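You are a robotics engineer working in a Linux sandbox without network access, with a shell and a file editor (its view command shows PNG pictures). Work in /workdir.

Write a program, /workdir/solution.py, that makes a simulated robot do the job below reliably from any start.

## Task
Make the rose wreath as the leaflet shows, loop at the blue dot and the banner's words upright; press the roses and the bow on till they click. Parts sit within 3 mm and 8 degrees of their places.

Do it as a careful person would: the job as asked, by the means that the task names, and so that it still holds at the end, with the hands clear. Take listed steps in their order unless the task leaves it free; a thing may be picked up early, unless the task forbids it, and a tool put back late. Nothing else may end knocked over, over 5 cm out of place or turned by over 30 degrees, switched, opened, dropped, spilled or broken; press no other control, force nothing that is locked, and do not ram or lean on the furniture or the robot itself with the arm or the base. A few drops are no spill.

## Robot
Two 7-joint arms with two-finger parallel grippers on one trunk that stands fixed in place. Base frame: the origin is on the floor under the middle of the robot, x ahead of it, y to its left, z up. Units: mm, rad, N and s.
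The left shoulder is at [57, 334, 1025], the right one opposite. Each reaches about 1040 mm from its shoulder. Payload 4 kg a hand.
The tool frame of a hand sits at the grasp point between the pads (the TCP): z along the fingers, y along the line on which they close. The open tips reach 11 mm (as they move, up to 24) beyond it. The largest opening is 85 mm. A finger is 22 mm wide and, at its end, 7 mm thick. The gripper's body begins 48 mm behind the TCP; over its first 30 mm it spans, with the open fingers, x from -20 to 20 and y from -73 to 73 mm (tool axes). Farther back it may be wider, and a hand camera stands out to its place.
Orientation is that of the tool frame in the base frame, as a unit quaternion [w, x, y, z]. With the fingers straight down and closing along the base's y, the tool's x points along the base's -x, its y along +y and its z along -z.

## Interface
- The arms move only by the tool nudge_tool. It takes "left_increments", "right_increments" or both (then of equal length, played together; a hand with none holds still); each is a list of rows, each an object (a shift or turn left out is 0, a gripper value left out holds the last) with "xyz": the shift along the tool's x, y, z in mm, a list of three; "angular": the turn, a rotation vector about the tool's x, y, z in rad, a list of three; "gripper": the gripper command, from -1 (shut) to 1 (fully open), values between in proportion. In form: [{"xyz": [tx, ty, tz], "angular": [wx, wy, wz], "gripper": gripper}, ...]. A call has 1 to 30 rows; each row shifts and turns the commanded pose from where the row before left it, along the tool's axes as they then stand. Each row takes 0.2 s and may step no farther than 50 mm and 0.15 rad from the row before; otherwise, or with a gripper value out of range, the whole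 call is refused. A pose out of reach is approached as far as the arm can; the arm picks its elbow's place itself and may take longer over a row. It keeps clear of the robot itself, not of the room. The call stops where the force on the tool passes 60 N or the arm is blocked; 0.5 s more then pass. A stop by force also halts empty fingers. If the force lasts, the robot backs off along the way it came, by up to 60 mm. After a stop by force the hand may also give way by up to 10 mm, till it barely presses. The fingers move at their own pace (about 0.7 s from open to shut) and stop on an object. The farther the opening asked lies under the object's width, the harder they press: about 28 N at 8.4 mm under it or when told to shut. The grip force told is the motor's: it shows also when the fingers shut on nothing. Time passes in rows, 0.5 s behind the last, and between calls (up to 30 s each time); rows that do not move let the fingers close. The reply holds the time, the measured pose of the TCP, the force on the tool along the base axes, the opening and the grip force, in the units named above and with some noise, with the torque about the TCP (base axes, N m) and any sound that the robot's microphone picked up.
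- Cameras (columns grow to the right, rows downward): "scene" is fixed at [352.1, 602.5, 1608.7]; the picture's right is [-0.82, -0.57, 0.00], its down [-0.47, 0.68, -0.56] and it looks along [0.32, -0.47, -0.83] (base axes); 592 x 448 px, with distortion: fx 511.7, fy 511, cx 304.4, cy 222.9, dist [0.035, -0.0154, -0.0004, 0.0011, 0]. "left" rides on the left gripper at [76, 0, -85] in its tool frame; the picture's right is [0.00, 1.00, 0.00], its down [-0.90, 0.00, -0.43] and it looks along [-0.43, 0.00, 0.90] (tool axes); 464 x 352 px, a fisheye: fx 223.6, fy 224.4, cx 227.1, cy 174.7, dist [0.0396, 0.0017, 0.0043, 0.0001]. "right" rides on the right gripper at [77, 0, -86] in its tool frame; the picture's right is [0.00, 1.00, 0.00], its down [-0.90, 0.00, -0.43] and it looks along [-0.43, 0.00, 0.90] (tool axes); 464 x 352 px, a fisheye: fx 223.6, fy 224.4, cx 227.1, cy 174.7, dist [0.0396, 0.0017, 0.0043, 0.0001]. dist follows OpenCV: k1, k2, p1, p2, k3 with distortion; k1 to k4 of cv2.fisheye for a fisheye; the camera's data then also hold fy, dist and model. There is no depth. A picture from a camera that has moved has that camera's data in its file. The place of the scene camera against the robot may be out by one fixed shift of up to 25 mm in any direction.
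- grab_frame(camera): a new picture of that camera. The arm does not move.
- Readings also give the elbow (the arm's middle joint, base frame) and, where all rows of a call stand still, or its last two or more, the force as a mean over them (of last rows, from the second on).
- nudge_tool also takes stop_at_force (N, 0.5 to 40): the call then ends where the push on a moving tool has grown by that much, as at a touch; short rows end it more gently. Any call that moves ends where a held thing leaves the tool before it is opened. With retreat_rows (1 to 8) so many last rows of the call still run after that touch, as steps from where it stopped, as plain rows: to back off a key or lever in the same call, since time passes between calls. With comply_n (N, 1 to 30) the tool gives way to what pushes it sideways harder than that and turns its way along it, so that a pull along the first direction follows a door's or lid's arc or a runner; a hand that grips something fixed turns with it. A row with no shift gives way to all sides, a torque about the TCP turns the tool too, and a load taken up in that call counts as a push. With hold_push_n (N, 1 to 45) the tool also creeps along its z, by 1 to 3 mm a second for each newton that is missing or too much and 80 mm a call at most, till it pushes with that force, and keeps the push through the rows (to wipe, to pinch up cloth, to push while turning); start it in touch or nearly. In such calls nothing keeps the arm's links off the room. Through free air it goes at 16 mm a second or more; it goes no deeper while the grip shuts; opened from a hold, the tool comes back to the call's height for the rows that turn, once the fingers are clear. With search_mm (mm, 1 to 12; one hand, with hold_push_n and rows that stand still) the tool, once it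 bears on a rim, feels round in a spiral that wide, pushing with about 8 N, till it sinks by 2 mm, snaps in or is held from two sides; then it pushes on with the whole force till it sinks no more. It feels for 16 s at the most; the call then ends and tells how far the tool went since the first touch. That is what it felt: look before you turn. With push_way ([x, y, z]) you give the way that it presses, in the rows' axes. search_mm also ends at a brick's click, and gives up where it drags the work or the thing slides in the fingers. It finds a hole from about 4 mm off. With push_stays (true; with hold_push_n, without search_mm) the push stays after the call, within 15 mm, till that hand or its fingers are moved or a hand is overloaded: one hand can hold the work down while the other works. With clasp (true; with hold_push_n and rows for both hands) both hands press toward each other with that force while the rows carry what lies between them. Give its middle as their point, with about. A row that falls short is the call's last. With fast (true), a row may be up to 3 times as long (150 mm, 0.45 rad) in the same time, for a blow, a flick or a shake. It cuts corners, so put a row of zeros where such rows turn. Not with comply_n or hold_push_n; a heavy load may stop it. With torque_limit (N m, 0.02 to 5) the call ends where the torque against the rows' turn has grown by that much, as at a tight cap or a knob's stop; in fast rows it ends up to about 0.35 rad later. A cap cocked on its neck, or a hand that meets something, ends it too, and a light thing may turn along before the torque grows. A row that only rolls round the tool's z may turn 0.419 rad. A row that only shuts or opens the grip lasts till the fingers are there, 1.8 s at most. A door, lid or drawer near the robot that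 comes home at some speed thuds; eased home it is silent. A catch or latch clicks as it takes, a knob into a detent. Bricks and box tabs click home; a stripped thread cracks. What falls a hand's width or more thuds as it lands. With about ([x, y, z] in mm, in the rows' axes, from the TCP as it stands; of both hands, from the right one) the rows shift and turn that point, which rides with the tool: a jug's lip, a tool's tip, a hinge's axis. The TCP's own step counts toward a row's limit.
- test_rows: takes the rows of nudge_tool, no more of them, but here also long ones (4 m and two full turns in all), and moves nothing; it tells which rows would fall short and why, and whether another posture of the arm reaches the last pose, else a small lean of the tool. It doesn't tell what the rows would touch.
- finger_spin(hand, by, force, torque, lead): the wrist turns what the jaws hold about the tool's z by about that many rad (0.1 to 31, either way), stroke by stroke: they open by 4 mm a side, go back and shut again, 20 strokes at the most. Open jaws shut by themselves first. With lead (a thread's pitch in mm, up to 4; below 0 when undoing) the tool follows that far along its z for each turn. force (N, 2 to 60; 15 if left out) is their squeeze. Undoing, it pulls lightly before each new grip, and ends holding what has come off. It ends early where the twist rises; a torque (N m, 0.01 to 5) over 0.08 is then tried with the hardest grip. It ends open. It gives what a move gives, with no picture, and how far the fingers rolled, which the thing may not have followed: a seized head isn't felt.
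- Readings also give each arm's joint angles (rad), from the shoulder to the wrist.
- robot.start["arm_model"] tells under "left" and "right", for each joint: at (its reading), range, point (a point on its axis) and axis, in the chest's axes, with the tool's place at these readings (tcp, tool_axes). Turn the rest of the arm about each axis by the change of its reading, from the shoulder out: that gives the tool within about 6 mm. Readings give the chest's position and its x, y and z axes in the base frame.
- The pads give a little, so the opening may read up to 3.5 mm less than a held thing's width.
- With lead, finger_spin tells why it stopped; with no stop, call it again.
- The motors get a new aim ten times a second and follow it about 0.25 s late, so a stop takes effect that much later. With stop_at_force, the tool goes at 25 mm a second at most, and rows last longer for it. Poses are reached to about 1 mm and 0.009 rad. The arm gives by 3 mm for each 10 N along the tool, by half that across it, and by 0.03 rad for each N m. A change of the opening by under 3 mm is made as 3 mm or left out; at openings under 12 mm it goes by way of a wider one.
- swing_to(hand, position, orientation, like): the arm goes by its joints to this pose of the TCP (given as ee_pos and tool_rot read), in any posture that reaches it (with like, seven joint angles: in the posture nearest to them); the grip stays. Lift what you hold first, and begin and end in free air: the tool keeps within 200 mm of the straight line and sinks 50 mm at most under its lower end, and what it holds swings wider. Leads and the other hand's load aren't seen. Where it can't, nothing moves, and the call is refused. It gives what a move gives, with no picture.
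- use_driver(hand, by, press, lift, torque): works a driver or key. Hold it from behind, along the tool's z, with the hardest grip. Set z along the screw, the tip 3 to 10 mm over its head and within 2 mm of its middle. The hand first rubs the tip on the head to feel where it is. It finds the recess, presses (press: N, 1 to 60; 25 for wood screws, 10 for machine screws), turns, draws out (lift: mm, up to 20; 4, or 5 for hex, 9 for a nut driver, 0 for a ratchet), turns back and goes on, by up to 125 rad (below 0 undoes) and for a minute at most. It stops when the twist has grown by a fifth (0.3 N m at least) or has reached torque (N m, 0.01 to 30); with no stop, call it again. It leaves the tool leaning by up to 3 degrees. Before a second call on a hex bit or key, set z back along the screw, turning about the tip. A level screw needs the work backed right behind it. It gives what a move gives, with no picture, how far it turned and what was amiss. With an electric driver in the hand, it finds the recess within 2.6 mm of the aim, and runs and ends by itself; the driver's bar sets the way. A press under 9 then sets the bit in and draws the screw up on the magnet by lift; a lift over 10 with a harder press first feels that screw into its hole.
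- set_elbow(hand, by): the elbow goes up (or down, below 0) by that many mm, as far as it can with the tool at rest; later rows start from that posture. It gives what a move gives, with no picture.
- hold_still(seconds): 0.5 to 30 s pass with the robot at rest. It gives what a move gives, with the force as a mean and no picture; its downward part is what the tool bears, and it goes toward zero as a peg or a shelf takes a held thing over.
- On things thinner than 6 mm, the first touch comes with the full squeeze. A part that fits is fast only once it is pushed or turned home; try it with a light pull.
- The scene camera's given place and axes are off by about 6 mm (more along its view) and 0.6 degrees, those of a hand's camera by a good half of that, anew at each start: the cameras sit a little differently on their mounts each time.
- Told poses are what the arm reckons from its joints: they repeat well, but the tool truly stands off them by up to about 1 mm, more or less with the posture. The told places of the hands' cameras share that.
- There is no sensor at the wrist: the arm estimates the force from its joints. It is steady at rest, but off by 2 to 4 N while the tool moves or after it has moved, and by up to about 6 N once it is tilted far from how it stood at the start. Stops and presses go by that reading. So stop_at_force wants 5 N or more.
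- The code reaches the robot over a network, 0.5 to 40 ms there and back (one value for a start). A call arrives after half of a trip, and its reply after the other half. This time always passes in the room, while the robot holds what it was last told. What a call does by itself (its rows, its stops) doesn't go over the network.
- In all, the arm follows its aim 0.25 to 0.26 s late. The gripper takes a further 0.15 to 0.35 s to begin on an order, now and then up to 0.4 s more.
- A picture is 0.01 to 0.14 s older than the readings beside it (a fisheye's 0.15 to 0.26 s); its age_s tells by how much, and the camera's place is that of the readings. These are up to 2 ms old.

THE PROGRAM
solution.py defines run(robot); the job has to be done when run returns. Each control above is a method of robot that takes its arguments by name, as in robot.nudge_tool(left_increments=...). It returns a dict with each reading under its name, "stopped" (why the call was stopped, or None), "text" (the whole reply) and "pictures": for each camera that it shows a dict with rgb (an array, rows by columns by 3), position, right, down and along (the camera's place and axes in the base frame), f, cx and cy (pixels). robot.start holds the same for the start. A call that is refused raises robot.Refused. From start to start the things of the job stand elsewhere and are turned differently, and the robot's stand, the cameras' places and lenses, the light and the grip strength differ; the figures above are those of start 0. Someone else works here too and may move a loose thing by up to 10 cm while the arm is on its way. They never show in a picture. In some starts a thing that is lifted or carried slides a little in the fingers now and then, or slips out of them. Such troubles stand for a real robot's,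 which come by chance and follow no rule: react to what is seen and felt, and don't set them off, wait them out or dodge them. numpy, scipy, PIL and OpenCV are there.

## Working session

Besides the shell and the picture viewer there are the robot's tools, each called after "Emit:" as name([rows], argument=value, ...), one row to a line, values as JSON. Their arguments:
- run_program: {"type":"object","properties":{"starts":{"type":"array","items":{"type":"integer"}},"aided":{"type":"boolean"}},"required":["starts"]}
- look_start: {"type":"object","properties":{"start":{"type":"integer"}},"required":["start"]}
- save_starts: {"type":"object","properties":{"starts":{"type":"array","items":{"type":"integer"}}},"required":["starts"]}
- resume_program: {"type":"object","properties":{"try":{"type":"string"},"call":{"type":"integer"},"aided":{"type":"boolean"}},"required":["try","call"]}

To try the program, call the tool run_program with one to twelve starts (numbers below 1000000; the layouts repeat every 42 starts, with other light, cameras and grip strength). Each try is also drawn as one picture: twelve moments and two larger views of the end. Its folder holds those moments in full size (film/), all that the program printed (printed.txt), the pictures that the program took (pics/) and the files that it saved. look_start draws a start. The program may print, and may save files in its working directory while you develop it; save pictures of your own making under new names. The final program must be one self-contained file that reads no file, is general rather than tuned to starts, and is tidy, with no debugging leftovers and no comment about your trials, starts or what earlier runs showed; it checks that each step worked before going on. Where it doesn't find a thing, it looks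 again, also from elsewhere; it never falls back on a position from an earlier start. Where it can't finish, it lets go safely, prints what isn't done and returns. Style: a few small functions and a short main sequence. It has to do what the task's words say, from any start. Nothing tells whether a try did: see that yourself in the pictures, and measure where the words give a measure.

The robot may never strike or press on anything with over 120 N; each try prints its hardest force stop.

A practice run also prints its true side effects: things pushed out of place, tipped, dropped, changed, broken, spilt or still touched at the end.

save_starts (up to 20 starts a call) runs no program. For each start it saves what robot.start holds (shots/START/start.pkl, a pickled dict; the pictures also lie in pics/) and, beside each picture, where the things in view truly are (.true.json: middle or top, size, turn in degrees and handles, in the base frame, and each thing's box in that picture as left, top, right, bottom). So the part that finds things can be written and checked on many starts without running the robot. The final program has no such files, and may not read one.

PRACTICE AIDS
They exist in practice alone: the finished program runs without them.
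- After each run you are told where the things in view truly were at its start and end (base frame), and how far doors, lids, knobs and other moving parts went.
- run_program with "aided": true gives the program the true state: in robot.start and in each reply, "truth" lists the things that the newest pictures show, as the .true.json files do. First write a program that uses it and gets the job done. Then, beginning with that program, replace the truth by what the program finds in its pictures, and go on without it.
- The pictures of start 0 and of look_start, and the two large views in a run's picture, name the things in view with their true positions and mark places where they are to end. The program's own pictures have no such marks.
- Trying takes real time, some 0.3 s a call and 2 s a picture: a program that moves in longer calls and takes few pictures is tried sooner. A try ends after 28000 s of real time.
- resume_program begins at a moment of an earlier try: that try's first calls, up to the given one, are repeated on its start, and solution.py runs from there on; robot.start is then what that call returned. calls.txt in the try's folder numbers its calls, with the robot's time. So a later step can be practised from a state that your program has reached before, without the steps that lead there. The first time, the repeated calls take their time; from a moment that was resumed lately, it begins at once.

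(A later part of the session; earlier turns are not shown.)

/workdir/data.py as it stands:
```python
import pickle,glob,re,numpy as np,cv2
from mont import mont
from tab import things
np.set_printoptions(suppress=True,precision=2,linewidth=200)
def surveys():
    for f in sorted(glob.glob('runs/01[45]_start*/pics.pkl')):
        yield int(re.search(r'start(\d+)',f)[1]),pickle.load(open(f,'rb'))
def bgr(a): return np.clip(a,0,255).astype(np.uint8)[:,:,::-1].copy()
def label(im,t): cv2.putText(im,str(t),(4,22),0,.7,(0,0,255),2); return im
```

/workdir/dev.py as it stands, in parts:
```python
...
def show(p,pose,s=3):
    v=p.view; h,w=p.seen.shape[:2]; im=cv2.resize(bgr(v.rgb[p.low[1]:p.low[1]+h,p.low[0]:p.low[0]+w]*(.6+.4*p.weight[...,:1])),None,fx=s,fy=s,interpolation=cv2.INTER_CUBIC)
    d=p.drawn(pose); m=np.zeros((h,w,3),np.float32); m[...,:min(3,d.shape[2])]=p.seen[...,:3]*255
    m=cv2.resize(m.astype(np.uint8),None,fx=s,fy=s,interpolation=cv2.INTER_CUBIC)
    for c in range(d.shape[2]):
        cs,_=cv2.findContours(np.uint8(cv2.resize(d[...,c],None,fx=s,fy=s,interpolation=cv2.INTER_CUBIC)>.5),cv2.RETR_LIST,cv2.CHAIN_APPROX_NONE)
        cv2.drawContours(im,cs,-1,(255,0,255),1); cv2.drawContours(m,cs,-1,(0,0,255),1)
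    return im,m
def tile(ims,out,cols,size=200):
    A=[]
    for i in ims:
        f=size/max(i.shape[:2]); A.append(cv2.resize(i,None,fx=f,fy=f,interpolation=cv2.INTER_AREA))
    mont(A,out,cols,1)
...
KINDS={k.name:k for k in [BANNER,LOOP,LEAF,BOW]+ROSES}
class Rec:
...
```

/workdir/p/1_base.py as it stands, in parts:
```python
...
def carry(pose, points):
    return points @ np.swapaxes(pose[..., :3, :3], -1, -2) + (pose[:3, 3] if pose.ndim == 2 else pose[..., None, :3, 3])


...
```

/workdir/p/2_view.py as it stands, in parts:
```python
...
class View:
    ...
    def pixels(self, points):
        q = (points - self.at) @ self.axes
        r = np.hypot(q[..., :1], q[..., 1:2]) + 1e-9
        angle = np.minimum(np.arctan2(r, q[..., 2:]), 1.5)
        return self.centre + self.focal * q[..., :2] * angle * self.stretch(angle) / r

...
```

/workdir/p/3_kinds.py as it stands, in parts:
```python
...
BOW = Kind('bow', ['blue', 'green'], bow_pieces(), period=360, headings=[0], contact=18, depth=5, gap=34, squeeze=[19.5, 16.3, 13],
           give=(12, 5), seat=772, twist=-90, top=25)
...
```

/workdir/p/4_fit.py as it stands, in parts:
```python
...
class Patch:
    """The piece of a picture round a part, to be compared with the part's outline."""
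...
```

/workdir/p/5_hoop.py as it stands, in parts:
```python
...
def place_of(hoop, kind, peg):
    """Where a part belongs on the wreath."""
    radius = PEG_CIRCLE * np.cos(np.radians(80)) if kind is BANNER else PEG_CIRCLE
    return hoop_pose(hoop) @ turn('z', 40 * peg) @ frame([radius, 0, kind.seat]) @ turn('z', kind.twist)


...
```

```bash
cd /workdir && cat p/7_job.py p/9_main.py hooks.py
```

```text
# ---------------------------------------------------------------- the job

class Bench:
    """The two arms and what is known of the hoop."""

    def __init__(self, robot):
        self.skyline = Skyline()
        self.arms = self.left, self.right = Arm(robot, 'left', self.skyline), Arm(robot, 'right', self.skyline)
        self.hoop, self.active, self.home = None, None, None
        self.done = []
        self.dice = np.random.default_rng(0)

    def use(self, arm):
        if self.active not in (None, arm):
            self.active.park()
        self.active = arm
        return arm

    def centre(self):
        return np.r_[self.hoop[:2], HOOP_TOP]

    def without_done(self, view):
        for kind, peg in self.done:
            view.disregard(kind, place_of(self.hoop, kind, peg))
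        return view

    def blooms(self):
        """The tops of the roses that are on the wreath."""
        return [carry(place_of(self.hoop, kind, peg), kind.top * UP) for kind, peg in self.done if kind.top]


def overview(bench):
    """Finds the hoop from high up with both cameras."""
    for x, y in ((520, 300), (560, 220), (480, 260)):
        for arm in bench.arms:
            arm.swing(tool_pose([x, y * arm.sign, 1000], 15 * arm.sign))
        views = [arm.look() for arm in bench.arms]
        bench.hoop, score = spot_hoop(views)
        if score > .18:
            bench.home = bench.centre()
            for arm, view in zip(bench.arms, views):
                arm.gains = white_balance([view], bench.hoop)
                bench.skyline.carve(view.correct(arm.error, arm.gains))
                arm.park()
            return views
    raise Trouble('the hoop is not to be seen')


def calibrate(bench, arm):
    """Learns the camera's mount and colour cast from pictures of the bare hoop."""
    bench.use(arm)
    toward = heading_of(bench.centre() - SHOULDER[arm.side])
    stations = (40, 250, 0), (40, 175, .3), (130, 175, -.3), (130, 240, .3), (220, 240, -.3), (220, 175, .3), (265, 175, -.2)
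    views = [arm.look_at(bench.centre(), distance, toward + arm.sign * roll, aside) for roll, distance, aside in stations]
    views = list(filter(None, views))
    x, agreeing = fit_hoop(views, spot_hoop(views[:1])[0], (12, 6, 3, 1.5), calibrate=True)
    if agreeing < 300:
        raise Trouble(f'the {arm.side} camera does not show the hoop well')
    bench.hoop, arm.error, arm.gains = x[:3], x[3:], white_balance(views, x)


def relocate_hoop(bench, arm):
    """Looks for the hoop afresh, from well above."""
    for distance, back in ((290, 0), (260, 50), (320, 100)):
        view = arm.look_at(bench.centre() - [back, 0, 0], distance)
        if view:
            hoop, agreeing = fit_hoop([view], spot_hoop([view])[0], (9, 4, 2, 1.5))
            if agreeing > 60:
                bench.hoop = hoop
                track_hoop(bench, view)
                return view
    raise Trouble('the hoop is not to be seen')


def track_hoop(bench, view):
    """Takes the hoop's place from its edges, and its turn also from the leaves on it; tells whether it was found."""
    hoop, agreeing = fit_hoop([view], bench.hoop, (4, 2, 1.5))
    if agreeing < 25:
        return False
    covered = [peg for kind, peg in bench.done if kind.top]
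    turns = []
    for kind, peg in bench.done:
        goal = place_of(hoop, kind, peg)
        if kind in (LOOP, LEAF) and peg not in covered and view.sample(view.open, carry(goal, kind.points)).min() > .9:
            seen, misfit = fit(kind, [view], goal, (4, 4, .1, .3, .3, 8), (3, 2, 1.5, .7))
            if misfit < .2:
                turns.append(wrapped(heading_of(seen[:2, 3] - hoop[:2]) - hoop[2] - 40 * peg))
    bench.hoop = hoop + [0, 0, sum(turns) / (len(turns) + .5)]
    note('turns', np.array(turns))
    return True


def draw_hoop_near(bench, views):
    """Slides the hoop toward the robot, over bare table, till both hands reach all of its pegs."""
    arm = bench.use(bench.left if bench.hoop[1] > -30 else bench.right)
    views = views + [relocate_hoop(bench, arm)]
    wanted = bench.hoop[0] - min(620, 60 + np.sqrt(680 ** 2 - (abs(bench.hoop[1]) + 330) ** 2))
    rim = np.r_[bench.hoop[:2], TABLE] + (HOOP_OUT - 2) * unit(np.arange(130, 231, 5.))
    pull = 0
    while pull < wanted:
        ahead = rim - [pull + 5, 0, 0]
        if pull > 20 and np.max([view.sample(view.mask('table') * view.open, ahead) for view in views], 0).mean() < .8:
            break
        pull += 5
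    note('pull', wanted, pull)
    if pull > 10:
        between_pegs = 180 + wrapped(bench.hoop[2] + 20 - 180, 40)
        at = np.r_[bench.hoop[:2], TABLE + 3.5 + tip_reach(45)] + PEG_CIRCLE * unit(between_pegs)
        tool = tool_pose(at, between_pegs - 180 + 90 * arm.sign)
        arm.grip(70)
        arm.travel(raised(tool, 35))
        if arm.feel(tool, 8):
            arm.grip(38)
            arm.feel(frame([-pull, 0, 0]) @ tool, 15)
            arm.grip(70)
        bench.hoop[0] += arm.pose[0, 3] - at[0]
        arm.go(raised(arm.pose, 40), step=10)


def outline_of_board(views, about):
    """The corners of the board on which the parts are laid out."""
    grid = level_grid(about - 230, about + 230, BOARD, 2.)
    labels, _ = ndimage.label(opened(overlay(views, 'board', grid), disc(7)) > .5)
    board = labels == 1 + np.bincount(labels[apart(grid, about) < 130], minlength=2)[1:].argmax()
    return cv2.boxPoints(cv2.minAreaRect(np.float32(grid[board][:, :2])))


def search(bench, arm, kind):
    """Yields places where a loose part may lie: from the last survey first, then from new ones."""
    side = bench.home + [10, 300 * arm.sign, 0]
    for spots in ([], [(-80, -70), (80, -70), (80, 90), (-80, 90)], [(0, -300), (-130, -180), (-130, 0), (0, 170), (130, 0), (100, -200)]):
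        if spots:
            arm.grip(85)
            arm.survey = list(filter(None, [arm.look_at(side + [x, y * arm.sign, 0], 250) for x, y in spots]))
            arm.leads = {}
            arm.board = outline_of_board(arm.survey, side)
        if not arm.survey:
            continue
        if not arm.leads:
            for other in (ROSES + [BOW] if arm is bench.right else [BANNER, LOOP, LEAF]):
                arm.leads[other] = [pose for pose in sightings(other, arm.survey, side - [0, 60 * arm.sign, 0], 370) if is_loose(bench, other, pose)]
        while arm.leads[kind]:
            yield arm.leads[kind].pop(0)


def is_loose(bench, kind, pose):
    """Whether a pose is one for a part still to be put on: not among tall things, and not where a finished step is."""
    at = carry(pose, kind.contact)
    taken = [place_of(bench.hoop, done, peg)[:3, 3] for done, peg in bench.done if done.colours[0] == kind.colours[0]]
    return at[0] > 340 and bench.skyline.at(at) < 815 and all(apart(at, place) > 22 for place in taken)


def grips_of(kind):
    """The ways to hold a part, as poses of the tool in its frame, and how uncomfortable each is."""
    leans = np.arange(-4, 4.1) * kind.give[1] if kind.give[1] else [0]
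    back = frame((kind.depth - tip_reach(kind.squeeze[-1] + 2)) * UP)
    options = [(tool_pose(kind.contact, heading, tilt, lean) @ back, (tilt / kind.give[0]) ** 2 + (lean / (kind.give[1] or 1)) ** 2)
               for heading in (kind.headings if len(kind.headings) > 1 else (0, 180)) for tilt in range(-65, 66, 5) for lean in leans]
    return map(np.array, zip(*options))


def lowest_tip(tools, opening):
    return carry(tools, hand_points(opening)[:4])[..., 2].min(-1)


def turned_goals(kind, goal):
    return np.array([goal @ turn('z', heading) for heading in kind.headings])


def choose_grip(bench, arm, kind, part, goals, noise=0.):
    """The pose to take a part with so that it can be brought to one of the goals, and the cost of that."""
    grips, costs = grips_of(kind)
    tools = part @ grips
    contact = carry(part, kind.contact)
    level = HOOP_TOP + 3 if apart(contact, bench.centre()) < 135 else BOARD
    floor = max(TABLE + .8, min(contact[2] - 2.5, level + 1.2))
    lift = np.maximum(0, floor - np.minimum(lowest_tip(tools, kind.squeeze[-1]), lowest_tip(tools, kind.gap)))
    tools[:, :3, 3] -= tools[:, :3, 2] * lift[:, None]
    near = [lead[:3, 3] + (other.top or 0) * UP for other, leads in arm.leads.items() for lead in leads if other.top and 30 < apart(lead[:3, 3], contact) < 140]
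    costs = costs + (2 * lift / kind.depth) ** 2 + arm.strain(tools, kind.gap, near + bench.blooms(), contact)
    costs += abs(arm.roll(tools) - arm.roll(arm.pose)) / 150
    best = np.argsort(costs)[:120]
    ends = goals[:, None] @ np.linalg.inv(part) @ tools[best]
    costs = costs[best] + arm.strain(ends, kind.gap, bench.blooms(), goals[0, :3, 3]).min(0)
    pick = (costs + noise * bench.dice.random(len(costs))).argmin()
    return tools[best[pick]], costs[pick]


def free_spot(bench, arm, kind):
    """Upright poses at the emptiest place of the board."""
    side = bench.home + [0, 300 * arm.sign, 0]
    grid = level_grid(side - 200, side + 200, BOARD, 2.)
    bare = overlay(arm.survey, 'board', grid) > .6
    room = 2 * ndimage.distance_transform_edt(bare)
    score = np.minimum(room, 45) - np.maximum(0, apart(grid, SHOULDER[arm.side]) - 560) / 10
    at = grid[np.unravel_index(score.argmax(), score.shape)]
    return np.array([frame(at) @ turn('z', heading) for heading in range(0, 360, 15)])


def floor_under(arm, at):
    inside = cv2.pointPolygonTest(arm.board, tuple(map(float, at[:2])), True)
    return BOARD if inside + np.clip(2 * (at[2] - 753), -5, 5) > -6.5 else TABLE


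def rested(arm, kind, pose):
    """A nearly level pose made level, and put on the table or the board if it is about there."""
    if slant_of(pose) > (15 if kind in ROSES else 6):
        return pose
    at = carry(pose, kind.contact) - kind.contact
    floor = floor_under(arm, at)
    return frame([*at[:2], floor if at[2] < floor + (9 if kind in ROSES else 3.5) else at[2]]) @ turn('z', heading_of(pose[:3, 0]))


def examine(bench, arm, kind, lead, peg, noise):
    """Looks at a part from above and from over its grip. Gives its pose, the tool's pose and whether it can go straight on."""
    arm.grip(kind.gap)
    views = [arm.look_at(carry(lead, kind.contact), 185)]
    near = [pose for pose in sightings(kind, views, lead[:3, 3], 120, 2.) if is_loose(bench, kind, pose)] if all(views) else []
    if not near:
        return None
    part, misfit = identify(kind, views, min(near, key=lambda pose: apart(pose[:3, 3], lead[:3, 3])))
    if kind is BANNER and part[1, 0] > 0:
        part = part @ turn('z', 180)
    hover = None
    for _ in range(4):
        if misfit > (.22 if kind in ROSES else .3):
            note('poor', part, misfit)
            return None
        tool, cost = choose_grip(bench, arm, kind, rested(arm, kind, part), turned_goals(kind, place_of(bench.hoop, kind, peg)), noise)
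        direct = cost < 12 and slant_of(part) < (15 if kind in ROSES else 40)
        if not direct:
            tool, cost = choose_grip(bench, arm, kind, rested(arm, kind, part), free_spot(bench, arm, kind), noise)
        note('plan', kind.name, part, misfit, direct, cost, arm.angles(tool))
        if cost > 40:
            return None
        if hover is not None and np.linalg.norm((tool @ frame(-32 * UP) - hover)[:3, 3]) < 12 and angle_between(tool, hover) < 20:
            return part, tool, direct
        hover = tool @ frame(-32 * UP)
        arm.travel(hover, max(hover[2, 3] + 20, 850))
        views.append(arm.look())
        part, misfit = fit(kind, views, part, (5, 5, 8, 6, 6, 10))
        level = rested(arm, kind, part)
        if level is not part:
            part, misfit = fit(kind, views, level, (5, 5, .1 if level[2, 3] in (TABLE, BOARD) else 3, .2, .2, 10), (1.5, .7, .7))
        noise = 0
    return None


def holding(arm, kind):
    return arm.read('grasp_force') > 3.5 and arm.read('opening') > max(kind.squeeze[-1] + .3, 9)


def take(arm, kind, part, tool):
    """Grips a part and lifts it; gives its pose in the tool's frame."""
    arm.settle(tool @ frame(-25 * UP))
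    if not arm.feel(tool, 8) and np.linalg.norm((arm.pose - tool)[:3, 3]) > 3:
        raise Trouble(f'the fingers met something beside the {kind.name}')
    for opening in kind.squeeze:
        arm.grip(opening)
        if arm.read('grasp_force') > 6.5:
            break
    held = np.linalg.inv(arm.measured()) @ part
    held[1, 3] -= carry(held, kind.contact)[1]
    arm.at_grip = arm.look() if kind in ROSES else None
    note('gripped', arm.read('opening'), arm.read('grasp_force'))
    arm.go(raised(arm.pose, 28), step=6)
    if not holding(arm, kind):
        raise Trouble(f'the {kind.name} is not in the fingers')
    return held


def tool_for(bench, arm, kind, held, goals):
    """The easiest pose of the tool that brings the held part to one of the goals."""
    tools = goals @ np.linalg.inv(held)
    costs = arm.strain(tools, kind.gap, bench.blooms(), goals[0, :3, 3]) + abs(arm.roll(tools) - arm.roll(arm.pose)) / 150
    return tools[costs.argmin()]


def seen_in_hand(bench, arm, kind, held):
    """Measures the hoop and the held part in one picture; gives the part's pose in the tool's frame, or None if the hoop has gone."""
    view = arm.look()
    if not holding(arm, kind):
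        raise Trouble(f'the {kind.name} has left the fingers')
    if not track_hoop(bench, view):
        return None
    seen, misfit = fit(kind, [bench.without_done(view)], view.tool @ held, (2, 1.2, 1, 1.5, 3, 2))
    seen = np.linalg.inv(view.tool) @ seen
    note('in hand', (seen - held)[:3, 3], np.linalg.inv(held) @ seen, misfit)
    if kind in ROSES:
        moved, likeness = drift(arm.at_grip, view, view.pixels(carry(view.tool @ held, 30 * UP)))
        note('drift', moved, likeness)
        seen, misfit = held, moved > 3.5 or likeness < .2
    if misfit > .45:
        raise Trouble(f'the {kind.name} has slid in the fingers')
    return seen


def line_up(bench, arm, kind, held, peg):
    """Brings the part over its peg; gives the tool's pose with the part just on the peg's tip, and the part's pose in the tool."""
    def over_tip():
        return tool_for(bench, arm, kind, held, turned_goals(kind, raised(place_of(bench.hoop, kind, peg), PEG_TOP - kind.seat)))

    for _ in range(4):
        tool = over_tip()
        arm.travel(raised(tool, 12), tool[2, 3] + (38 if kind.top else 18))
        seen = seen_in_hand(bench, arm, kind, held)
        if seen is None:
            relocate_hoop(bench, arm)
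            continue
        held = seen
        if apart(over_tip()[:3, 3], tool[:3, 3]) < 6:
            return over_tip(), held
    raise Trouble(f'the {kind.name} could not be lined up with its peg')


def thread(arm, kind, tool):
    """Lowers the part onto its peg, trying round about where it lands on the tip."""
    hops = [np.zeros(3)] + [r * unit(a) for r, step in ((1.5, 60), (2.9, 30)) for a in range(0, 360, step)]
    for count, hop in enumerate(hops):
        arm.settle(frame(hop + 3 * UP) @ tool)
        over = arm.pose
        arm.play(arm.rows(raised(over, -6.5), 1.2) + [{}, {}])
        lag = arm.read('ee_pos')[2] - arm.pose[2, 3]
        note('probe', count, hop @ tool[:3, :3], lag, arm.read('force'))
        if not holding(arm, kind):
            break
        if lag < 1.3:
            down = raised(over, kind.seat - PEG_TOP - 3 + (1.5 if kind.top else .3))
            floor = TABLE + 1.5 if kind is BANNER else kind.seat + .7
            down = raised(down, max(0, floor - lowest_tip(down, kind.squeeze[-1])))
            arm.feel(down, 7, 2.5)
            note('seated', arm.read('ee_pos')[2] - down[2, 3], arm.read('force'))
            if arm.read('ee_pos')[2] - down[2, 3] < (3 if kind.top else 6):
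                return
        arm.play(arm.rows(over, 4))
    raise Trouble(f'the {kind.name} does not go onto its peg')


def straighten(bench, arm, kind, held, peg):
    """Makes sure that the held part is round its peg, and turns it to where it has to point."""
    seen = seen_in_hand(bench, arm, kind, held)
    goal = place_of(bench.hoop, kind, peg)
    part = None if seen is None else arm.measured() @ seen
    note('on peg', None if seen is None else np.linalg.inv(goal) @ part)
    if part is None or apart(part[:3, 3], goal[:3, 3]) > 5 or slant_of(part) > 18:
        raise Trouble(f'the {kind.name} is not on its peg')
    twist = wrapped(heading_of(goal[:3, 0]) - heading_of(part[:3, 0]), kind.period)
    if kind in (LOOP, LEAF, BOW) and abs(twist) > 2:
        arm.play(arm.rows(frame(part[:3, 3]) @ turn('z', twist) @ frame(-part[:3, 3]) @ arm.pose))


def let_go(arm, kind):
    arm.grip(kind.gap)
    arm.go(arm.pose @ frame(-12 * UP), raised(arm.pose @ frame(-12 * UP), 25), step=8)


def set_down(bench, arm, kind, held):
    """Puts the held part upright on a free place of the board."""
    goals = free_spot(bench, arm, kind)
    tool = tool_for(bench, arm, kind, held, goals)
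    arm.travel(raised(tool, 12), tool[2, 3] + 62)
    arm.feel(raised(tool, -1.5), 8, 1.5)
    let_go(arm, kind)
    arm.leads[kind].insert(0, goals[0])


def press(bench, arm, kind, peg, clicks):
    """Presses the part down with the shut finger tips till it clicks."""
    arm.grip(0)
    top = carry(place_of(bench.hoop, kind, peg), kind.top * UP)
    heading = arm.heading(arm.pose)
    tools = np.array([tool_pose(top, heading + by, tilt) @ frame([-min(tilt, 8), 0, -tip_reach(0)]) for by in range(-180, 180, 15) for tilt in range(0, 31, 5)])
    tool = tools[(arm.strain(tools, 0, own=top) + abs(arm.roll(tools) - arm.roll(arm.pose)) / 60).argmin()]
    arm.go(raised(tool, 12))
    for depth in (7, 10, 13, 16, 19):
        if arm.clicks > clicks or abs(arm.read('force')[2]) > 30:
            break
        arm.play(arm.rows(raised(tool, -depth), 2.5) + [{}])
        note('press', depth, arm.read('ee_pos')[2] - tool[2, 3], arm.read('force'), arm.clicks - clicks)
    arm.play(arm.rows(raised(tool, 15), 6))
    if arm.clicks == clicks:
        raise Trouble(f'the {kind.name} did not click')


def sits_right(bench, arm, kind, peg):
    """Checks in a picture that the part sits on its peg as the leaflet shows."""
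    view = arm.look()
    track_hoop(bench, view)
    goal = place_of(bench.hoop, kind, peg)
    seen, misfit = fit(kind, [bench.without_done(view)], raised(goal, 1.5 * bool(kind.top)), (4, 4, .1, 1, 1, 10))
    off = np.linalg.inv(goal) @ seen
    note('check', off, misfit)
    if kind in ROSES:
        return misfit < .6 and apart(off[:3, 3], 0) < 7
    return misfit < .45 and apart(off[:3, 3], 0) < 3 and abs(heading_of(off[:3, 0])) < 6


def bring(bench, arm, kind, peg, attempt):
    """Finds a part and lets it go on its peg; tells whether it did, or had only to stand it up first."""
    found = next(filter(None, (examine(bench, arm, kind, lead, peg, attempt) for lead in search(bench, arm, kind))), None)
    if found is None:
        raise Trouble(f'no loose {kind.name} is to be seen')
    part, tool, direct = found
    arm.leads[kind].insert(0, part)
    held = take(arm, kind, part, tool)
    arm.leads[kind].pop(0)
    clicks = arm.clicks
    try:
        if direct:
            tool, held = line_up(bench, arm, kind, held, peg)
            thread(arm, kind, tool)
            if arm.clicks == clicks:
                straighten(bench, arm, kind, held, peg)
            let_go(arm, kind)
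            return True
    except Trouble as trouble:
        print(f'{kind.name}, peg {peg}: {trouble}')
        arm.play(arm.rows(raised(arm.pose, 25), 8))
    if holding(arm, kind):
        set_down(bench, arm, kind, held)
    else:
        arm.leads[kind].insert(0, frame(arm.pose[:3, 3] * [1, 1, 0] + BOARD * UP))
    return False


def put_on(bench, kind, peg):
    """Does one step of the leaflet, trying again where something goes wrong."""
    arm = bench.use(bench.right if kind.top else bench.left)
    for attempt in range(8):
        try:
            clicks = arm.clicks
            if bring(bench, arm, kind, peg, attempt):
                arm.leads[kind].insert(0, place_of(bench.hoop, kind, peg))
                if arm.clicks == clicks and not sits_right(bench, arm, kind, peg):
                    raise Trouble(f'the {kind.name} does not sit right')
                if kind.top:
                    press(bench, arm, kind, peg, clicks)
                arm.leads[kind].pop(0)
                bench.done.append((kind, peg))
                return
        except Trouble as trouble:
            print(f'{kind.name}, peg {peg}: {trouble}')
            arm.play(arm.rows(raised(arm.pose, 25), 8))
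    raise Trouble(f'the {kind.name} for peg {peg} could not be put on')


def run(robot):
    bench = Bench(robot)
    try:
        draw_hoop_near(bench, overview(bench))
        for arm in (bench.right, bench.left):
            calibrate(bench, arm)
        for kind, peg in STEPS:
            put_on(bench, kind, peg)
    except Trouble as trouble:
        print('Stopped:', trouble)
    for arm in bench.arms:
        arm.park()


# ---- development hooks
import pickle, sys, traceback
_LOG=open('log.txt','w'); _REC=[]; _R=[None]; _N=[0]; _T=[0]
def _f(a):
    if isinstance(a,np.ndarray) and a.shape==(4,4):
        return '<%.1f %.1f %.1f|%.1f %.1f %.1f>'%(*a[:3,3],*Rotation.from_matrix(a[:3,:3]).as_euler('ZYX',degrees=True))
    if isinstance(a,np.ndarray) and a.ndim: return '['+' '.join('%.1f'%v for v in a.ravel())+']'
    if isinstance(a,(float,np.floating,np.ndarray)): return '%.2f'%a
    return str(a)
def note(*a): _LOG.write('c%d '%_N[0]+' '.join(map(_f,a))+'\n'); _LOG.flush()
_print=print
def print(*a): _print(*a); note('!!',*a)
class _Robot:
    def __init__(s,r): s.r=r; s.start=r.start; s.Refused=r.Refused; s.pic=0
    def __getattr__(s,n):
        def f(**k):
            _N[0]+=1; r=getattr(s.r,n)(**k); _R[0]=r; _T[0]=r.get('time',_T[0])
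            if n!='grab_frame' and n!='test_rows' and (r.get('stopped') or 'heard' in r or 'out of reach' in r['text']): note('   event',r.get('stopped'),r.get('heard'),('OOR '+' '.join(l for l in r['text'].split('\n') if 'out of reach' in l)[:400]+str(r['left_joint angles'])+str(r['right_joint angles']))*('out of reach' in r['text']))
            return r
        return f
_VIEWS=[]
_look=Arm.look
def look(s):
    v=_look(s); v.n=len(_VIEWS); p=_R[0]['pictures'][s.side]
    _VIEWS.append(dict(pic=dict(p,rgb=cv2.imencode('.png',p['rgb'])[1]),opening=v.opening,error=s.error,gains=s.gains,side=s.side,truth=_R[0].get('truth'),call=_N[0])); note('   view',v.n,s.side,v.tool[:3,3],s.angles(v.tool)); return v
Arm.look=look
_fit=fit
def fit(kind,views,pose,slack,*a):
    r=_fit(kind,views,pose,slack,*a); _REC.append((sys._getframe(1).f_code.co_name,kind.name,[v.n for v in views],pose,slack,r,_N[0])); return r
_fh=fit_hoop
def fit_hoop(views,hoop,*a,**k):
    r=_fh(views,hoop,*a,**k); note('hoop',[v.n for v in views],r[0],r[1]); return r
_put=put_on
def put_on(bench,kind,peg):
    note('=====',kind.name,peg,'t',_T[0]); _B[0]=bench; _put(bench,kind,peg)
_B=[None]
_run=run
def run(robot):
    try: _run(_Robot(robot))
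    except Exception: _print(traceback.format_exc()[-900:]); note('!! CRASH',traceback.format_exc())
    note('end t',_T[0])
    pickle.dump(dict(views=_VIEWS,fits=_REC,sky=_B[0] and _B[0].skyline.height,hoop=_B[0] and _B[0].hoop),open('rec.pkl','wb'))
```

```bash
cd /workdir && python st.py 023; cat st.py vf.py dev.py; ls runs | tail -12
```

```text
023_start0 b0 l0 l0 l0 l0 l3 l0 l0 l0 l0 w0 w0 p0 p4 y4 y0 r4 r0 b0!!!!!!!!! ['1017']
023_start2 b0 l0 l2 l0 l1 l1 l0 l0 l0 l0 w0 w0*!!! p0 p0 y0 y0 r4 r5 b3!!!!!!!!! ['1244']
023_start4 b0 l0 l0 l0 l0 l0 l0 l0 l0 l0 w0 w0 p4 p4 y3 y0 r4 r4 b2*!!!!!!!! ['1026']
023_start5 b0 l0 l0 l2 l0 l0 l0 l0 l0 l0 w0 w5 p0 p0 y0*****!!!!!!!!! ['757']
023_start17 b0 l0 l0 l0 l0 l0 l0 l0 l0 l0 w3 w0 p0 p0*! y0 y0 r3 r0 b5 ['808']
023_start36 b0 l0 l0 l0 l0 l0 l0 l0 l0 l0 w0 w0 p0****!!!!!!!!!!! ['777']
import re,glob,sys
for f in sorted(glob.glob(f'/workdir/runs/{sys.argv[1]}*/log.txt'),key=lambda f:(f[14:17],int(re.search(r'start(\d+)',f)[1]))):
    o=[]; t=open(f).read()
    for blk in t.split('===== ')[1:]:
        p=re.findall(r'probe (\d+) \[(.*?)\]',blk); s=re.findall(r'seated (\S+)',blk); n=blk.count('gripped')
        o.append(blk[0]+(p[-1][0] if p else '-')+('(%s)'%s[-1] if s and abs(float(s[-1]))>1.5 else '')+'*'*(n-1)+'!'*blk.count('!!'))
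    print(f[14:-8],*o,re.findall(r'end t (\d+)',t))
# vf.py run call0 call1 : show the last fit made at each call in range
from dev import *
import sys
R=Rec(sys.argv[1]); a,b=int(sys.argv[2]),int(sys.argv[3]); last={}
for f in R.fits:
    if a<=f[6]<=b and (f[0] not in('<listcomp>','identify') or f[6] not in last or f[5][1]<last[f[6]][5][1]): last[f[6]]=f
A=[]
for c,f in last.items():
    v=R.v(f[2][-1]); im,m=show(Patch(v,KINDS[f[1]],f[5][0]),f[5][0]); A+=[label(im,'c%d v%d %.2f'%(c,v.n,f[5][1])),m]
tile(A,'v/a.png',8)
import glob
for f in sorted(glob.glob('/workdir/p/[1-8]_*.py')): exec(compile(open(f).read()+'\n',f,'exec'))
from data import *
def hoop_gain(V,H):
    pts=np.r_[H[:2],760]+np.array([80,105.])[:,None,None]*unit(np.arange(0,360,6.))
    c=np.concatenate([v.sample(v.raw,pts)[v.sample(v.open,pts)>.9] for v in V]); l=np.median(np.log((c+1)/(c[:,1:2]+1)),0)
    return np.exp([.17,0,-.41]-l)
def show(p,pose,s=3):
    v=p.view; h,w=p.seen.shape[:2]; im=cv2.resize(bgr(v.rgb[p.low[1]:p.low[1]+h,p.low[0]:p.low[0]+w]*(.6+.4*p.weight[...,:1])),None,fx=s,fy=s,interpolation=cv2.INTER_CUBIC)
    d=p.drawn(pose); m=np.zeros((h,w,3),np.float32); m[...,:min(3,d.shape[2])]=p.seen[...,:3]*255
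    m=cv2.resize(m.astype(np.uint8),None,fx=s,fy=s,interpolation=cv2.INTER_CUBIC)
    for c in range(d.shape[2]):
        cs,_=cv2.findContours(np.uint8(cv2.resize(d[...,c],None,fx=s,fy=s,interpolation=cv2.INTER_CUBIC)>.5),cv2.RETR_LIST,cv2.CHAIN_APPROX_NONE)
        cv2.drawContours(im,cs,-1,(255,0,255),1); cv2.drawContours(m,cs,-1,(0,0,255),1)
    return im,m
def tile(ims,out,cols,size=200):
    A=[]
    for i in ims:
        f=size/max(i.shape[:2]); A.append(cv2.resize(i,None,fx=f,fy=f,interpolation=cv2.INTER_AREA))
    mont(A,out,cols,1)
def survey_views(s,P,n,pre):
    x=pickle.load(open('cal.pkl','rb'))[s,n][0]; g=hoop_gain([View(P[f'{n}h{i}'],85).mount(x[:6]) for i in range(10)],x[6:8])
    return [View(P[k],85).correct(x[:6],g) for k in P if k.startswith(pre)],np.r_[x[6:8],760]
KINDS={k.name:k for k in [BANNER,LOOP,LEAF,BOW]+ROSES}
class Rec:
    def __init__(s,run):
        s.dir=sorted(glob.glob(f'/workdir/runs/{run}*'))[-1] if '_' not in run else '/workdir/runs/'+run
        d=pickle.load(open(s.dir+'/rec.pkl','rb')); s.__dict__.update(d); s.c={}
    def v(s,i):
        if i not in s.c:
            d=s.views[i]; s.c[i]=View(dict(d['pic'],rgb=cv2.imdecode(d['pic']['rgb'],1)),d['opening']).correct(d['error'],d['gains']); s.c[i].n=i
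        return s.c[i]
def pf(a): return '<%.1f %.1f %.1f|%.0f %.1f %.1f>'%(*a[:3,3],*Rotation.from_matrix(a[:3,:3]).as_euler('ZYX',degrees=True))
def note(*a): print(*a,end=' ')
022_start0
022_start17
022_start2
022_start32
022_start36
022_start4
023_start0
023_start17
023_start2
023_start36
023_start4
023_start5
```

```bash
cd /workdir && for s in 0 2 4; do echo "--- $s"; awk '/===== bow/{f=1} f' runs/023_start$s/log.txt | grep -v "view\|turns\|hoop" | head -24; done
```

```text
--- 0
c569 ===== bow 0 t 787.70
c572 plan bow <757.0 -331.0 756.6|117.0 -0.0 -0.1> 0.04 True 4.97 [-243.7 -15.6 -2.3]
c575 plan bow <757.3 -330.9 756.0|117.4 0.0 0.0> 0.05 True 3.57 [-243.2 -15.6 -2.4]
c581 gripped 16.80 9.20
c584 in hand [0.9 -0.1 0.8] <-1.1 0.0 -0.5|-1.6 4.5 1.2> 0.09
c588 probe 0 [0.0 0.0 0.0] -1.00 [1.1 2.3 1.2]
c589 seated 0.20 [1.5 2.8 1.8]
c590 in hand [0.7 0.0 0.4] <-0.8 0.0 -0.2|-0.6 3.3 1.0> 0.09
c590 on peg <2.6 0.1 1.8|-3.7 3.2 1.2>
c594 check <-7.2 1.9 1.5|2.1 -0.2 -0.2> 0.40
c594 !! bow, peg 0: the bow does not sit right
c620 !! bow, peg 0: no loose bow is to be seen
c643 !! bow, peg 0: no loose bow is to be seen
c666 !! bow, peg 0: no loose bow is to be seen
c689 !! bow, peg 0: no loose bow is to be seen
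c712 !! bow, peg 0: no loose bow is to be seen
c735 !! bow, peg 0: no loose bow is to be seen
c758 !! bow, peg 0: no loose bow is to be seen
c759 !! Stopped: the bow for peg 0 could not be put on
c761 end t 1017.10
--- 2
c747 ===== bow 0 t 1000.00
c750 plan bow <702.7 -547.2 754.0|42.9 1.0 -0.4> 0.05 True 10.72 [-135.4 -20.9 7.6]
c752 plan bow <703.7 -548.2 750.0|42.7 0.0 -0.0> 0.06 True 10.18 [-135.5 -20.9 7.6]
c757 gripped 17.60 18.00
c760 in hand [-2.5 0.5 -0.1] <-2.3 -0.5 1.0|0.3 5.9 -0.4> 0.04
c764 probe 0 [0.0 0.0 0.0] 3.70 [2.3 -2.3 7.4]
c767 probe 1 [-0.1 -1.5 -0.2] 3.56 [0.5 0.4 6.1]
c772 probe 2 [-1.3 -0.7 0.2] 3.60 [0.9 -1.2 6.3]
c777 probe 3 [-1.2 0.8 0.4] -0.40 [2.4 0.8 1.0]
c778 seated -0.30 [2.9 0.9 1.4]
c779 in hand [-0.6 0.0 0.1] <-0.6 -0.0 0.0|-0.3 2.1 -0.2> 0.05
c779 on peg <-3.2 0.5 1.1|1.0 2.1 -0.2>
c782 check <-5.2 0.7 1.5|4.5 0.3 -0.1> 0.07
c782 !! bow, peg 0: the bow does not sit right
c808 !! bow, peg 0: no loose bow is to be seen
c831 !! bow, peg 0: no loose bow is to be seen
c854 !! bow, peg 0: no loose bow is to be seen
c877 !! bow, peg 0: no loose bow is to be seen
c900 !! bow, peg 0: no loose bow is to be seen
c923 !! bow, peg 0: no loose bow is to be seen
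c946 !! bow, peg 0: no loose bow is to be seen
c947 !! Stopped: the bow for peg 0 could not be put on
c949 end t 1244.00
--- 4
c571 ===== bow 0 t 789.50
c574 plan bow <640.9 -362.1 758.4|-133.4 0.1 1.2> 0.03 False 11.33 [-133.4 0.0 0.0]
c576 plan bow <641.0 -362.5 756.0|-133.5 -0.0 -0.0> 0.04 False 10.69 [-133.5 0.0 0.0]
c583 gripped 15.50 13.20
c591 plan bow <513.1 -287.9 758.8|-118.2 -0.1 0.5> 0.03 True 3.07 [-118.6 6.4 -9.1]
c593 plan bow <512.6 -288.3 756.0|-118.1 -0.0 -0.0> 0.04 True 3.07 [-118.5 6.4 -9.1]
c598 gripped 16.60 17.30
c601 in hand [0.7 -0.1 0.4] <-0.7 -0.1 -0.3|-1.2 2.0 1.2> 0.07
c605 probe 0 [0.0 0.0 0.0] 3.10 [-0.1 -1.1 4.3]
c610 probe 1 [-0.0 1.5 0.1] 2.90 [0.4 -2.1 3.9]
c613 probe 2 [1.3 0.8 0.2] -0.21 [1.1 -0.5 0.3]
c614 seated -0.41 [1.4 -0.3 0.2]
c615 in hand [0.7 0.1 -0.0] <-0.7 0.0 0.1|-0.6 2.1 0.9> 0.07
c615 on peg <0.9 1.0 1.2|-3.5 2.1 0.9>
c619 check <-10.0 1.5 1.5|1.7 -0.1 0.1> 0.32
c619 !! bow, peg 0: the bow does not sit right
c648 !! bow, peg 0: no loose bow is to be seen
c671 !! bow, peg 0: no loose bow is to be seen
c694 !! bow, peg 0: no loose bow is to be seen
c717 !! bow, peg 0: no loose bow is to be seen
c740 !! bow, peg 0: no loose bow is to be seen
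c763 !! bow, peg 0: no loose bow is to be seen
c764 !! Stopped: the bow for peg 0 could not be put on
c766 end t 1026.20
```

```bash
cd /workdir && python - <<'E'
from dev import *
A=[]
for s,c in ((0,594),(2,782),(4,619)):
    R=Rec(f'023_start{s}')
    for f in R.fits:
        if c-5<=f[6]<=c and f[1]=='bow':
            v=R.v(f[2][-1]); im,m=show(Patch(v,KINDS[f[1]],f[5][0]),f[5][0]); A+=[label(im,'c%d v%d %.2f'%(f[6],v.n,f[5][1])),m]
tile(A,'v/a.png',4,330)
E
ls runs/023_start0; ls runs/023_start0/film
```

```text
calls.txt
film
film.png
log.txt
pics
printed.txt
rec.pkl
solution.py
00_0s.png
01_40s.png
02_80s.png
03_117s.png
04_166s.png
05_237s.png
06_367s.png
07_505s.png
08_657s.png
09_770s.png
10_906s.png
11_1017s.png
```

View /workdir/v/a.png

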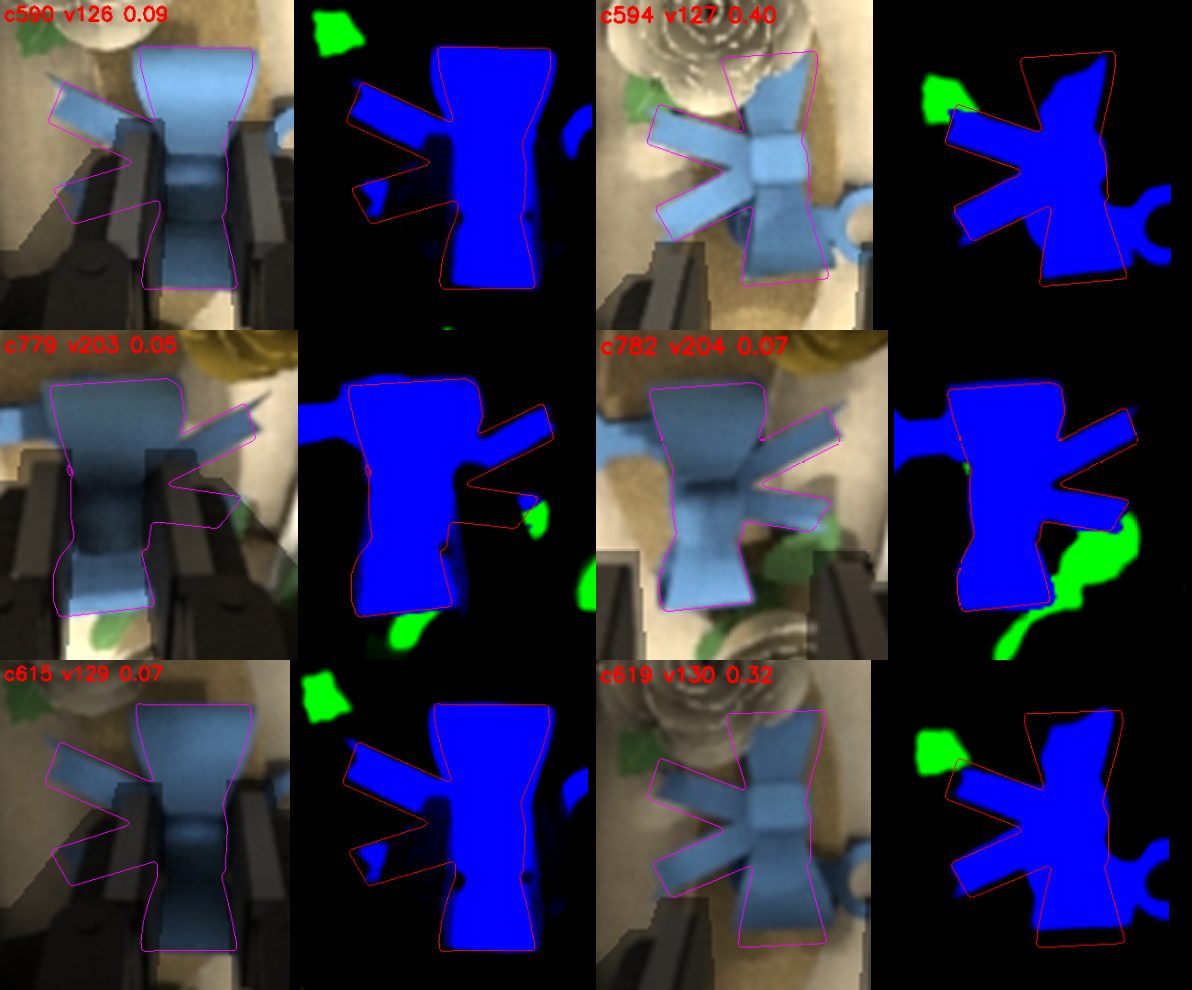

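```bash
cd /workdir && python - <<'E'
from dev import *
A=[]
for s,c in ((0,594),(2,782),(4,619)):
    R=Rec(f'023_start{s}')
    g=place_of(R.hoop,BOW,0)
    n=0
    for i,d in enumerate(R.views):
        if d['call']>=c:
            v=R.v(i); uv=v.pixels(carry(g,BOW.contact))
            if 40<uv[0]<420 and 40<uv[1]<280 and n<4:
                n+=1
                im=v.rgb.copy(); x,y=int(uv[0]),int(uv[1]); r=int(223*55/np.linalg.norm(v.at-g[:3,3]))
                im=cv2.resize(bgr(cv2.getRectSubPix(im,(2*r,2*r),(x,y))),(330,330),interpolation=cv2.INTER_CUBIC)
                for p in (v.pixels(carry(g,BOW.points))-[x,y])*165/r+165: cv2.circle(im,tuple(int(t) for t in p),1,(255,0,255),-1)
                A.append(label(im,'s%d v%d'%(s,i)))
    while len(A)%4: A.append(A[-1]*0)
tile(A,'v/a.png',4,330)
E
```

```text
(no output)
```

View /workdir/v/a.png

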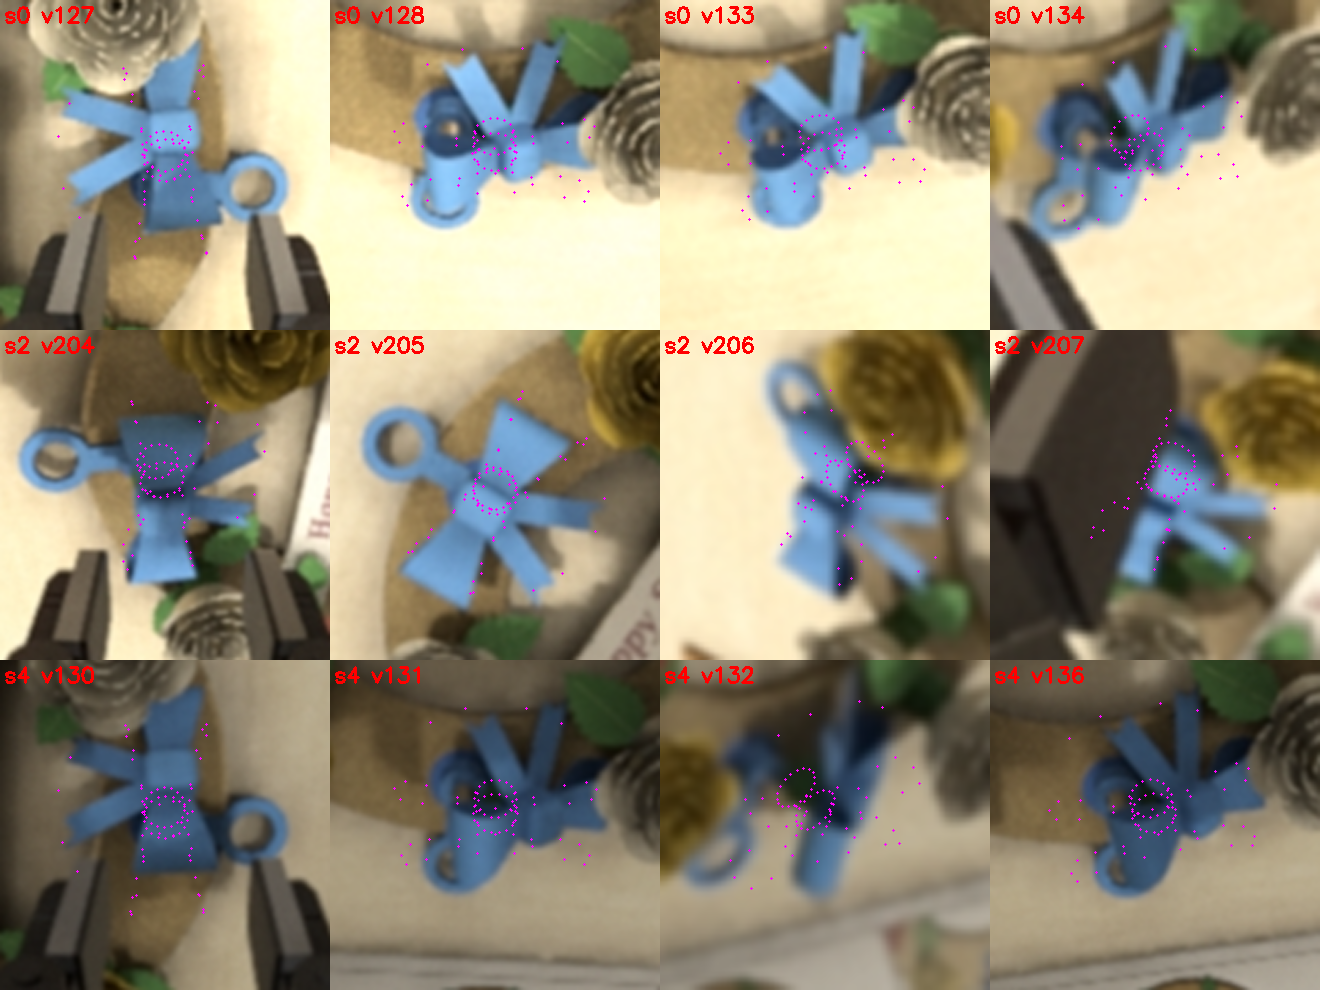

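```bash
cd /workdir && for s in 0 4 2; do echo "--- $s"; grep "hoop\|turns\|=====" runs/023_start$s/log.txt | awk '/===== white/{f=1} f' | cut -c1-90 | paste -sd' ' | sed 's/c[0-9]* =====/\n==/g; s/c[0-9]* hoop \[[0-9]*\]//g; s/c[0-9]* turns//g'; done
```

```text
--- 0

== white rose 1 t 392.50  [612.0 67.9 357.2] 43  []  [612.2 67.9 356.9] 51  []  [612.2 67.7 356.9] 56  [] 
== white rose 6 t 449.30  [610.0 66.0 356.9] 62  [0.8 0.8 0.8 0.8 0.3]  [609.5 66.7 357.5] 38  [0.3 0.3 0.4]  [610.2 66.4 357.8] 78  [-0.1 -0.1 -0.2 -0.3 -0.8] 
== pink rose 2 t 483.80  [612.2 67.5 357.1] 114  [1.8 -0.3]  [612.6 67.4 356.8] 92  [1.9 -0.4]  [612.3 67.6 356.7] 114  [1.8 1.1 -0.3] 
== pink rose 5 t 526.80  [612.6 67.1 357.0] 80  []  [612.4 68.1 357.0] 36  []  [612.4 67.6 356.8] 122  [] 
== yellow rose 3 t 586.40  [612.5 68.7 356.2] 85  []  [612.2 68.6 356.5] 78  []  [612.0 68.4 356.5] 126  [0.7 0.7 -0.2] 
== yellow rose 8 t 646.70  [611.4 67.3 357.2] 127  [-0.7 -1.2]  [610.5 67.0 356.9] 111  [-0.6]  [610.3 67.1 356.7] 129  [-0.4] 
== red rose 4 t 687.20  [613.0 68.8 355.8] 77  []  [612.3 68.8 355.9] 69  []  [611.8 68.6 356.1] 83  [] 
== red rose 7 t 749.30  [611.3 66.7 357.0] 152  []  [611.3 66.8 357.0] 147  []  [611.1 66.5 357.1] 160  [] 
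== bow 0 t 787.70  [611.0 67.4 358.9] 76  []  [611.1 66.9 361.8] 62  []  [610.8 65.8 365.1] 74  []
--- 4

== white rose 1 t 356.20  [607.5 70.0 -1.4] 42  []  [608.0 69.6 -1.4] 44  []  [607.8 69.8 -1.3] 73  [] 
== white rose 6 t 412.40  [606.2 67.3 -1.3] 72  [-0.1 0.0 0.0 -0.3 -0.3]  [605.9 67.7 -1.4] 55  [0.1 0.3 0.4]  [606.3 67.2 -0.3] 86  [-0.5 -0.7 -0.7 -1.0 -1.1 -1.3] 
== pink rose 2 t 448.30  [608.2 69.4 -1.7] 95  [1.6 -0.3]  [607.7 69.4 -1.7] 79  [1.6 -0.2]  [607.7 69.2 -1.6] 134  [1.5 0.4 -0.1] 
== pink rose 5 t 512.60  [608.0 67.9 -1.3] 69  []  [608.4 68.9 -1.3] 26  []  [605.7 68.2 -1.4] 82  [] 
== yellow rose 3 t 570.70  [607.3 69.5 -2.0] 101  [0.1]  [607.3 69.9 -2.3] 92  []  [606.9 69.7 -1.9] 123  [0.7 0.7] 
== yellow rose 8 t 625.20  [606.4 68.7 -1.5] 130  [-0.0]  [606.4 68.6 -1.2] 112  [-0.2]  [606.2 68.3 -1.1] 138  [-0.2] 
== red rose 4 t 665.10  [609.0 71.0 -2.8] 77  []  [608.0 70.5 -2.5] 71  []  [606.5 70.0 -1.9] 64  []  [607.5 70.2 -2.3] 94  [] 
== red rose 7 t 724.60  [606.6 68.7 -1.2] 125  []  [606.7 68.8 -1.3] 110  []  [606.5 68.3 -1.1] 142  [] 
== bow 0 t 789.50  [607.0 69.5 -0.1] 67  []  [606.7 68.8 2.6] 63  []  [606.3 68.5 3.7] 94  []
--- 2

== white rose 1 t 374.10  [520.3 -138.0 355.9] 74  [1.2 0.4]  [519.8 -137.9 356.6] 50  [0.5 0.1]  [520.1 -137.8 356.2] 122  [0.9 0.5 0.3] 
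== white rose 6 t 420.90  [520.5 -138.3 357.1] 136  [-0.3]  [520.7 -138.2 357.4] 113  [-0.4]  [520.4 -138.5 357.5] 146  [-0.6 -0.4] 
== pink rose 2 t 736.90  [521.0 -138.4 357.1] 68  [0.0 -0.2 -0.5 -0.8]  [521.1 -137.2 356.7] 49  [0.4 0.3 -0.1 -0.6]  [521.3 -138.7 356.7] 78  [-0.1 -0.2 -0.4 -0.6] 
== pink rose 5 t 771.80  [519.4 -138.6 357.1] 54  [-0.9 -0.1]  [519.8 -137.8 356.7] 41  []  [520.2 -138.4 356.5] 78  [0.5] 
== yellow rose 3 t 805.50  [520.0 -138.6 356.8] 49  [-0.5 -0.4]  [519.6 -138.8 356.5] 44  [-0.5 -0.1]  [520.9 -138.2 356.7] 66  [0.2 -0.7] 
== yellow rose 8 t 842.10  [521.2 -139.0 356.8] 122  [-0.6]  [520.9 -138.8 356.7] 105  [-0.5]  [521.0 -138.8 356.7] 135  [-0.3] 
== red rose 4 t 879.90  [522.1 -137.4 355.1] 83  []  [521.7 -136.8 355.9] 67  []  [521.8 -137.4 356.2] 80  [] 
== red rose 7 t 937.30  [521.8 -139.3 356.8] 130  []  [520.9 -138.7 356.6] 114  []  [520.7 -139.5 356.8] 140  [] 
== bow 0 t 1000.00  [520.8 -138.4 355.2] 95  []  [520.0 -138.6 354.2] 51  []  [519.7 -139.0 352.3] 70  []
```

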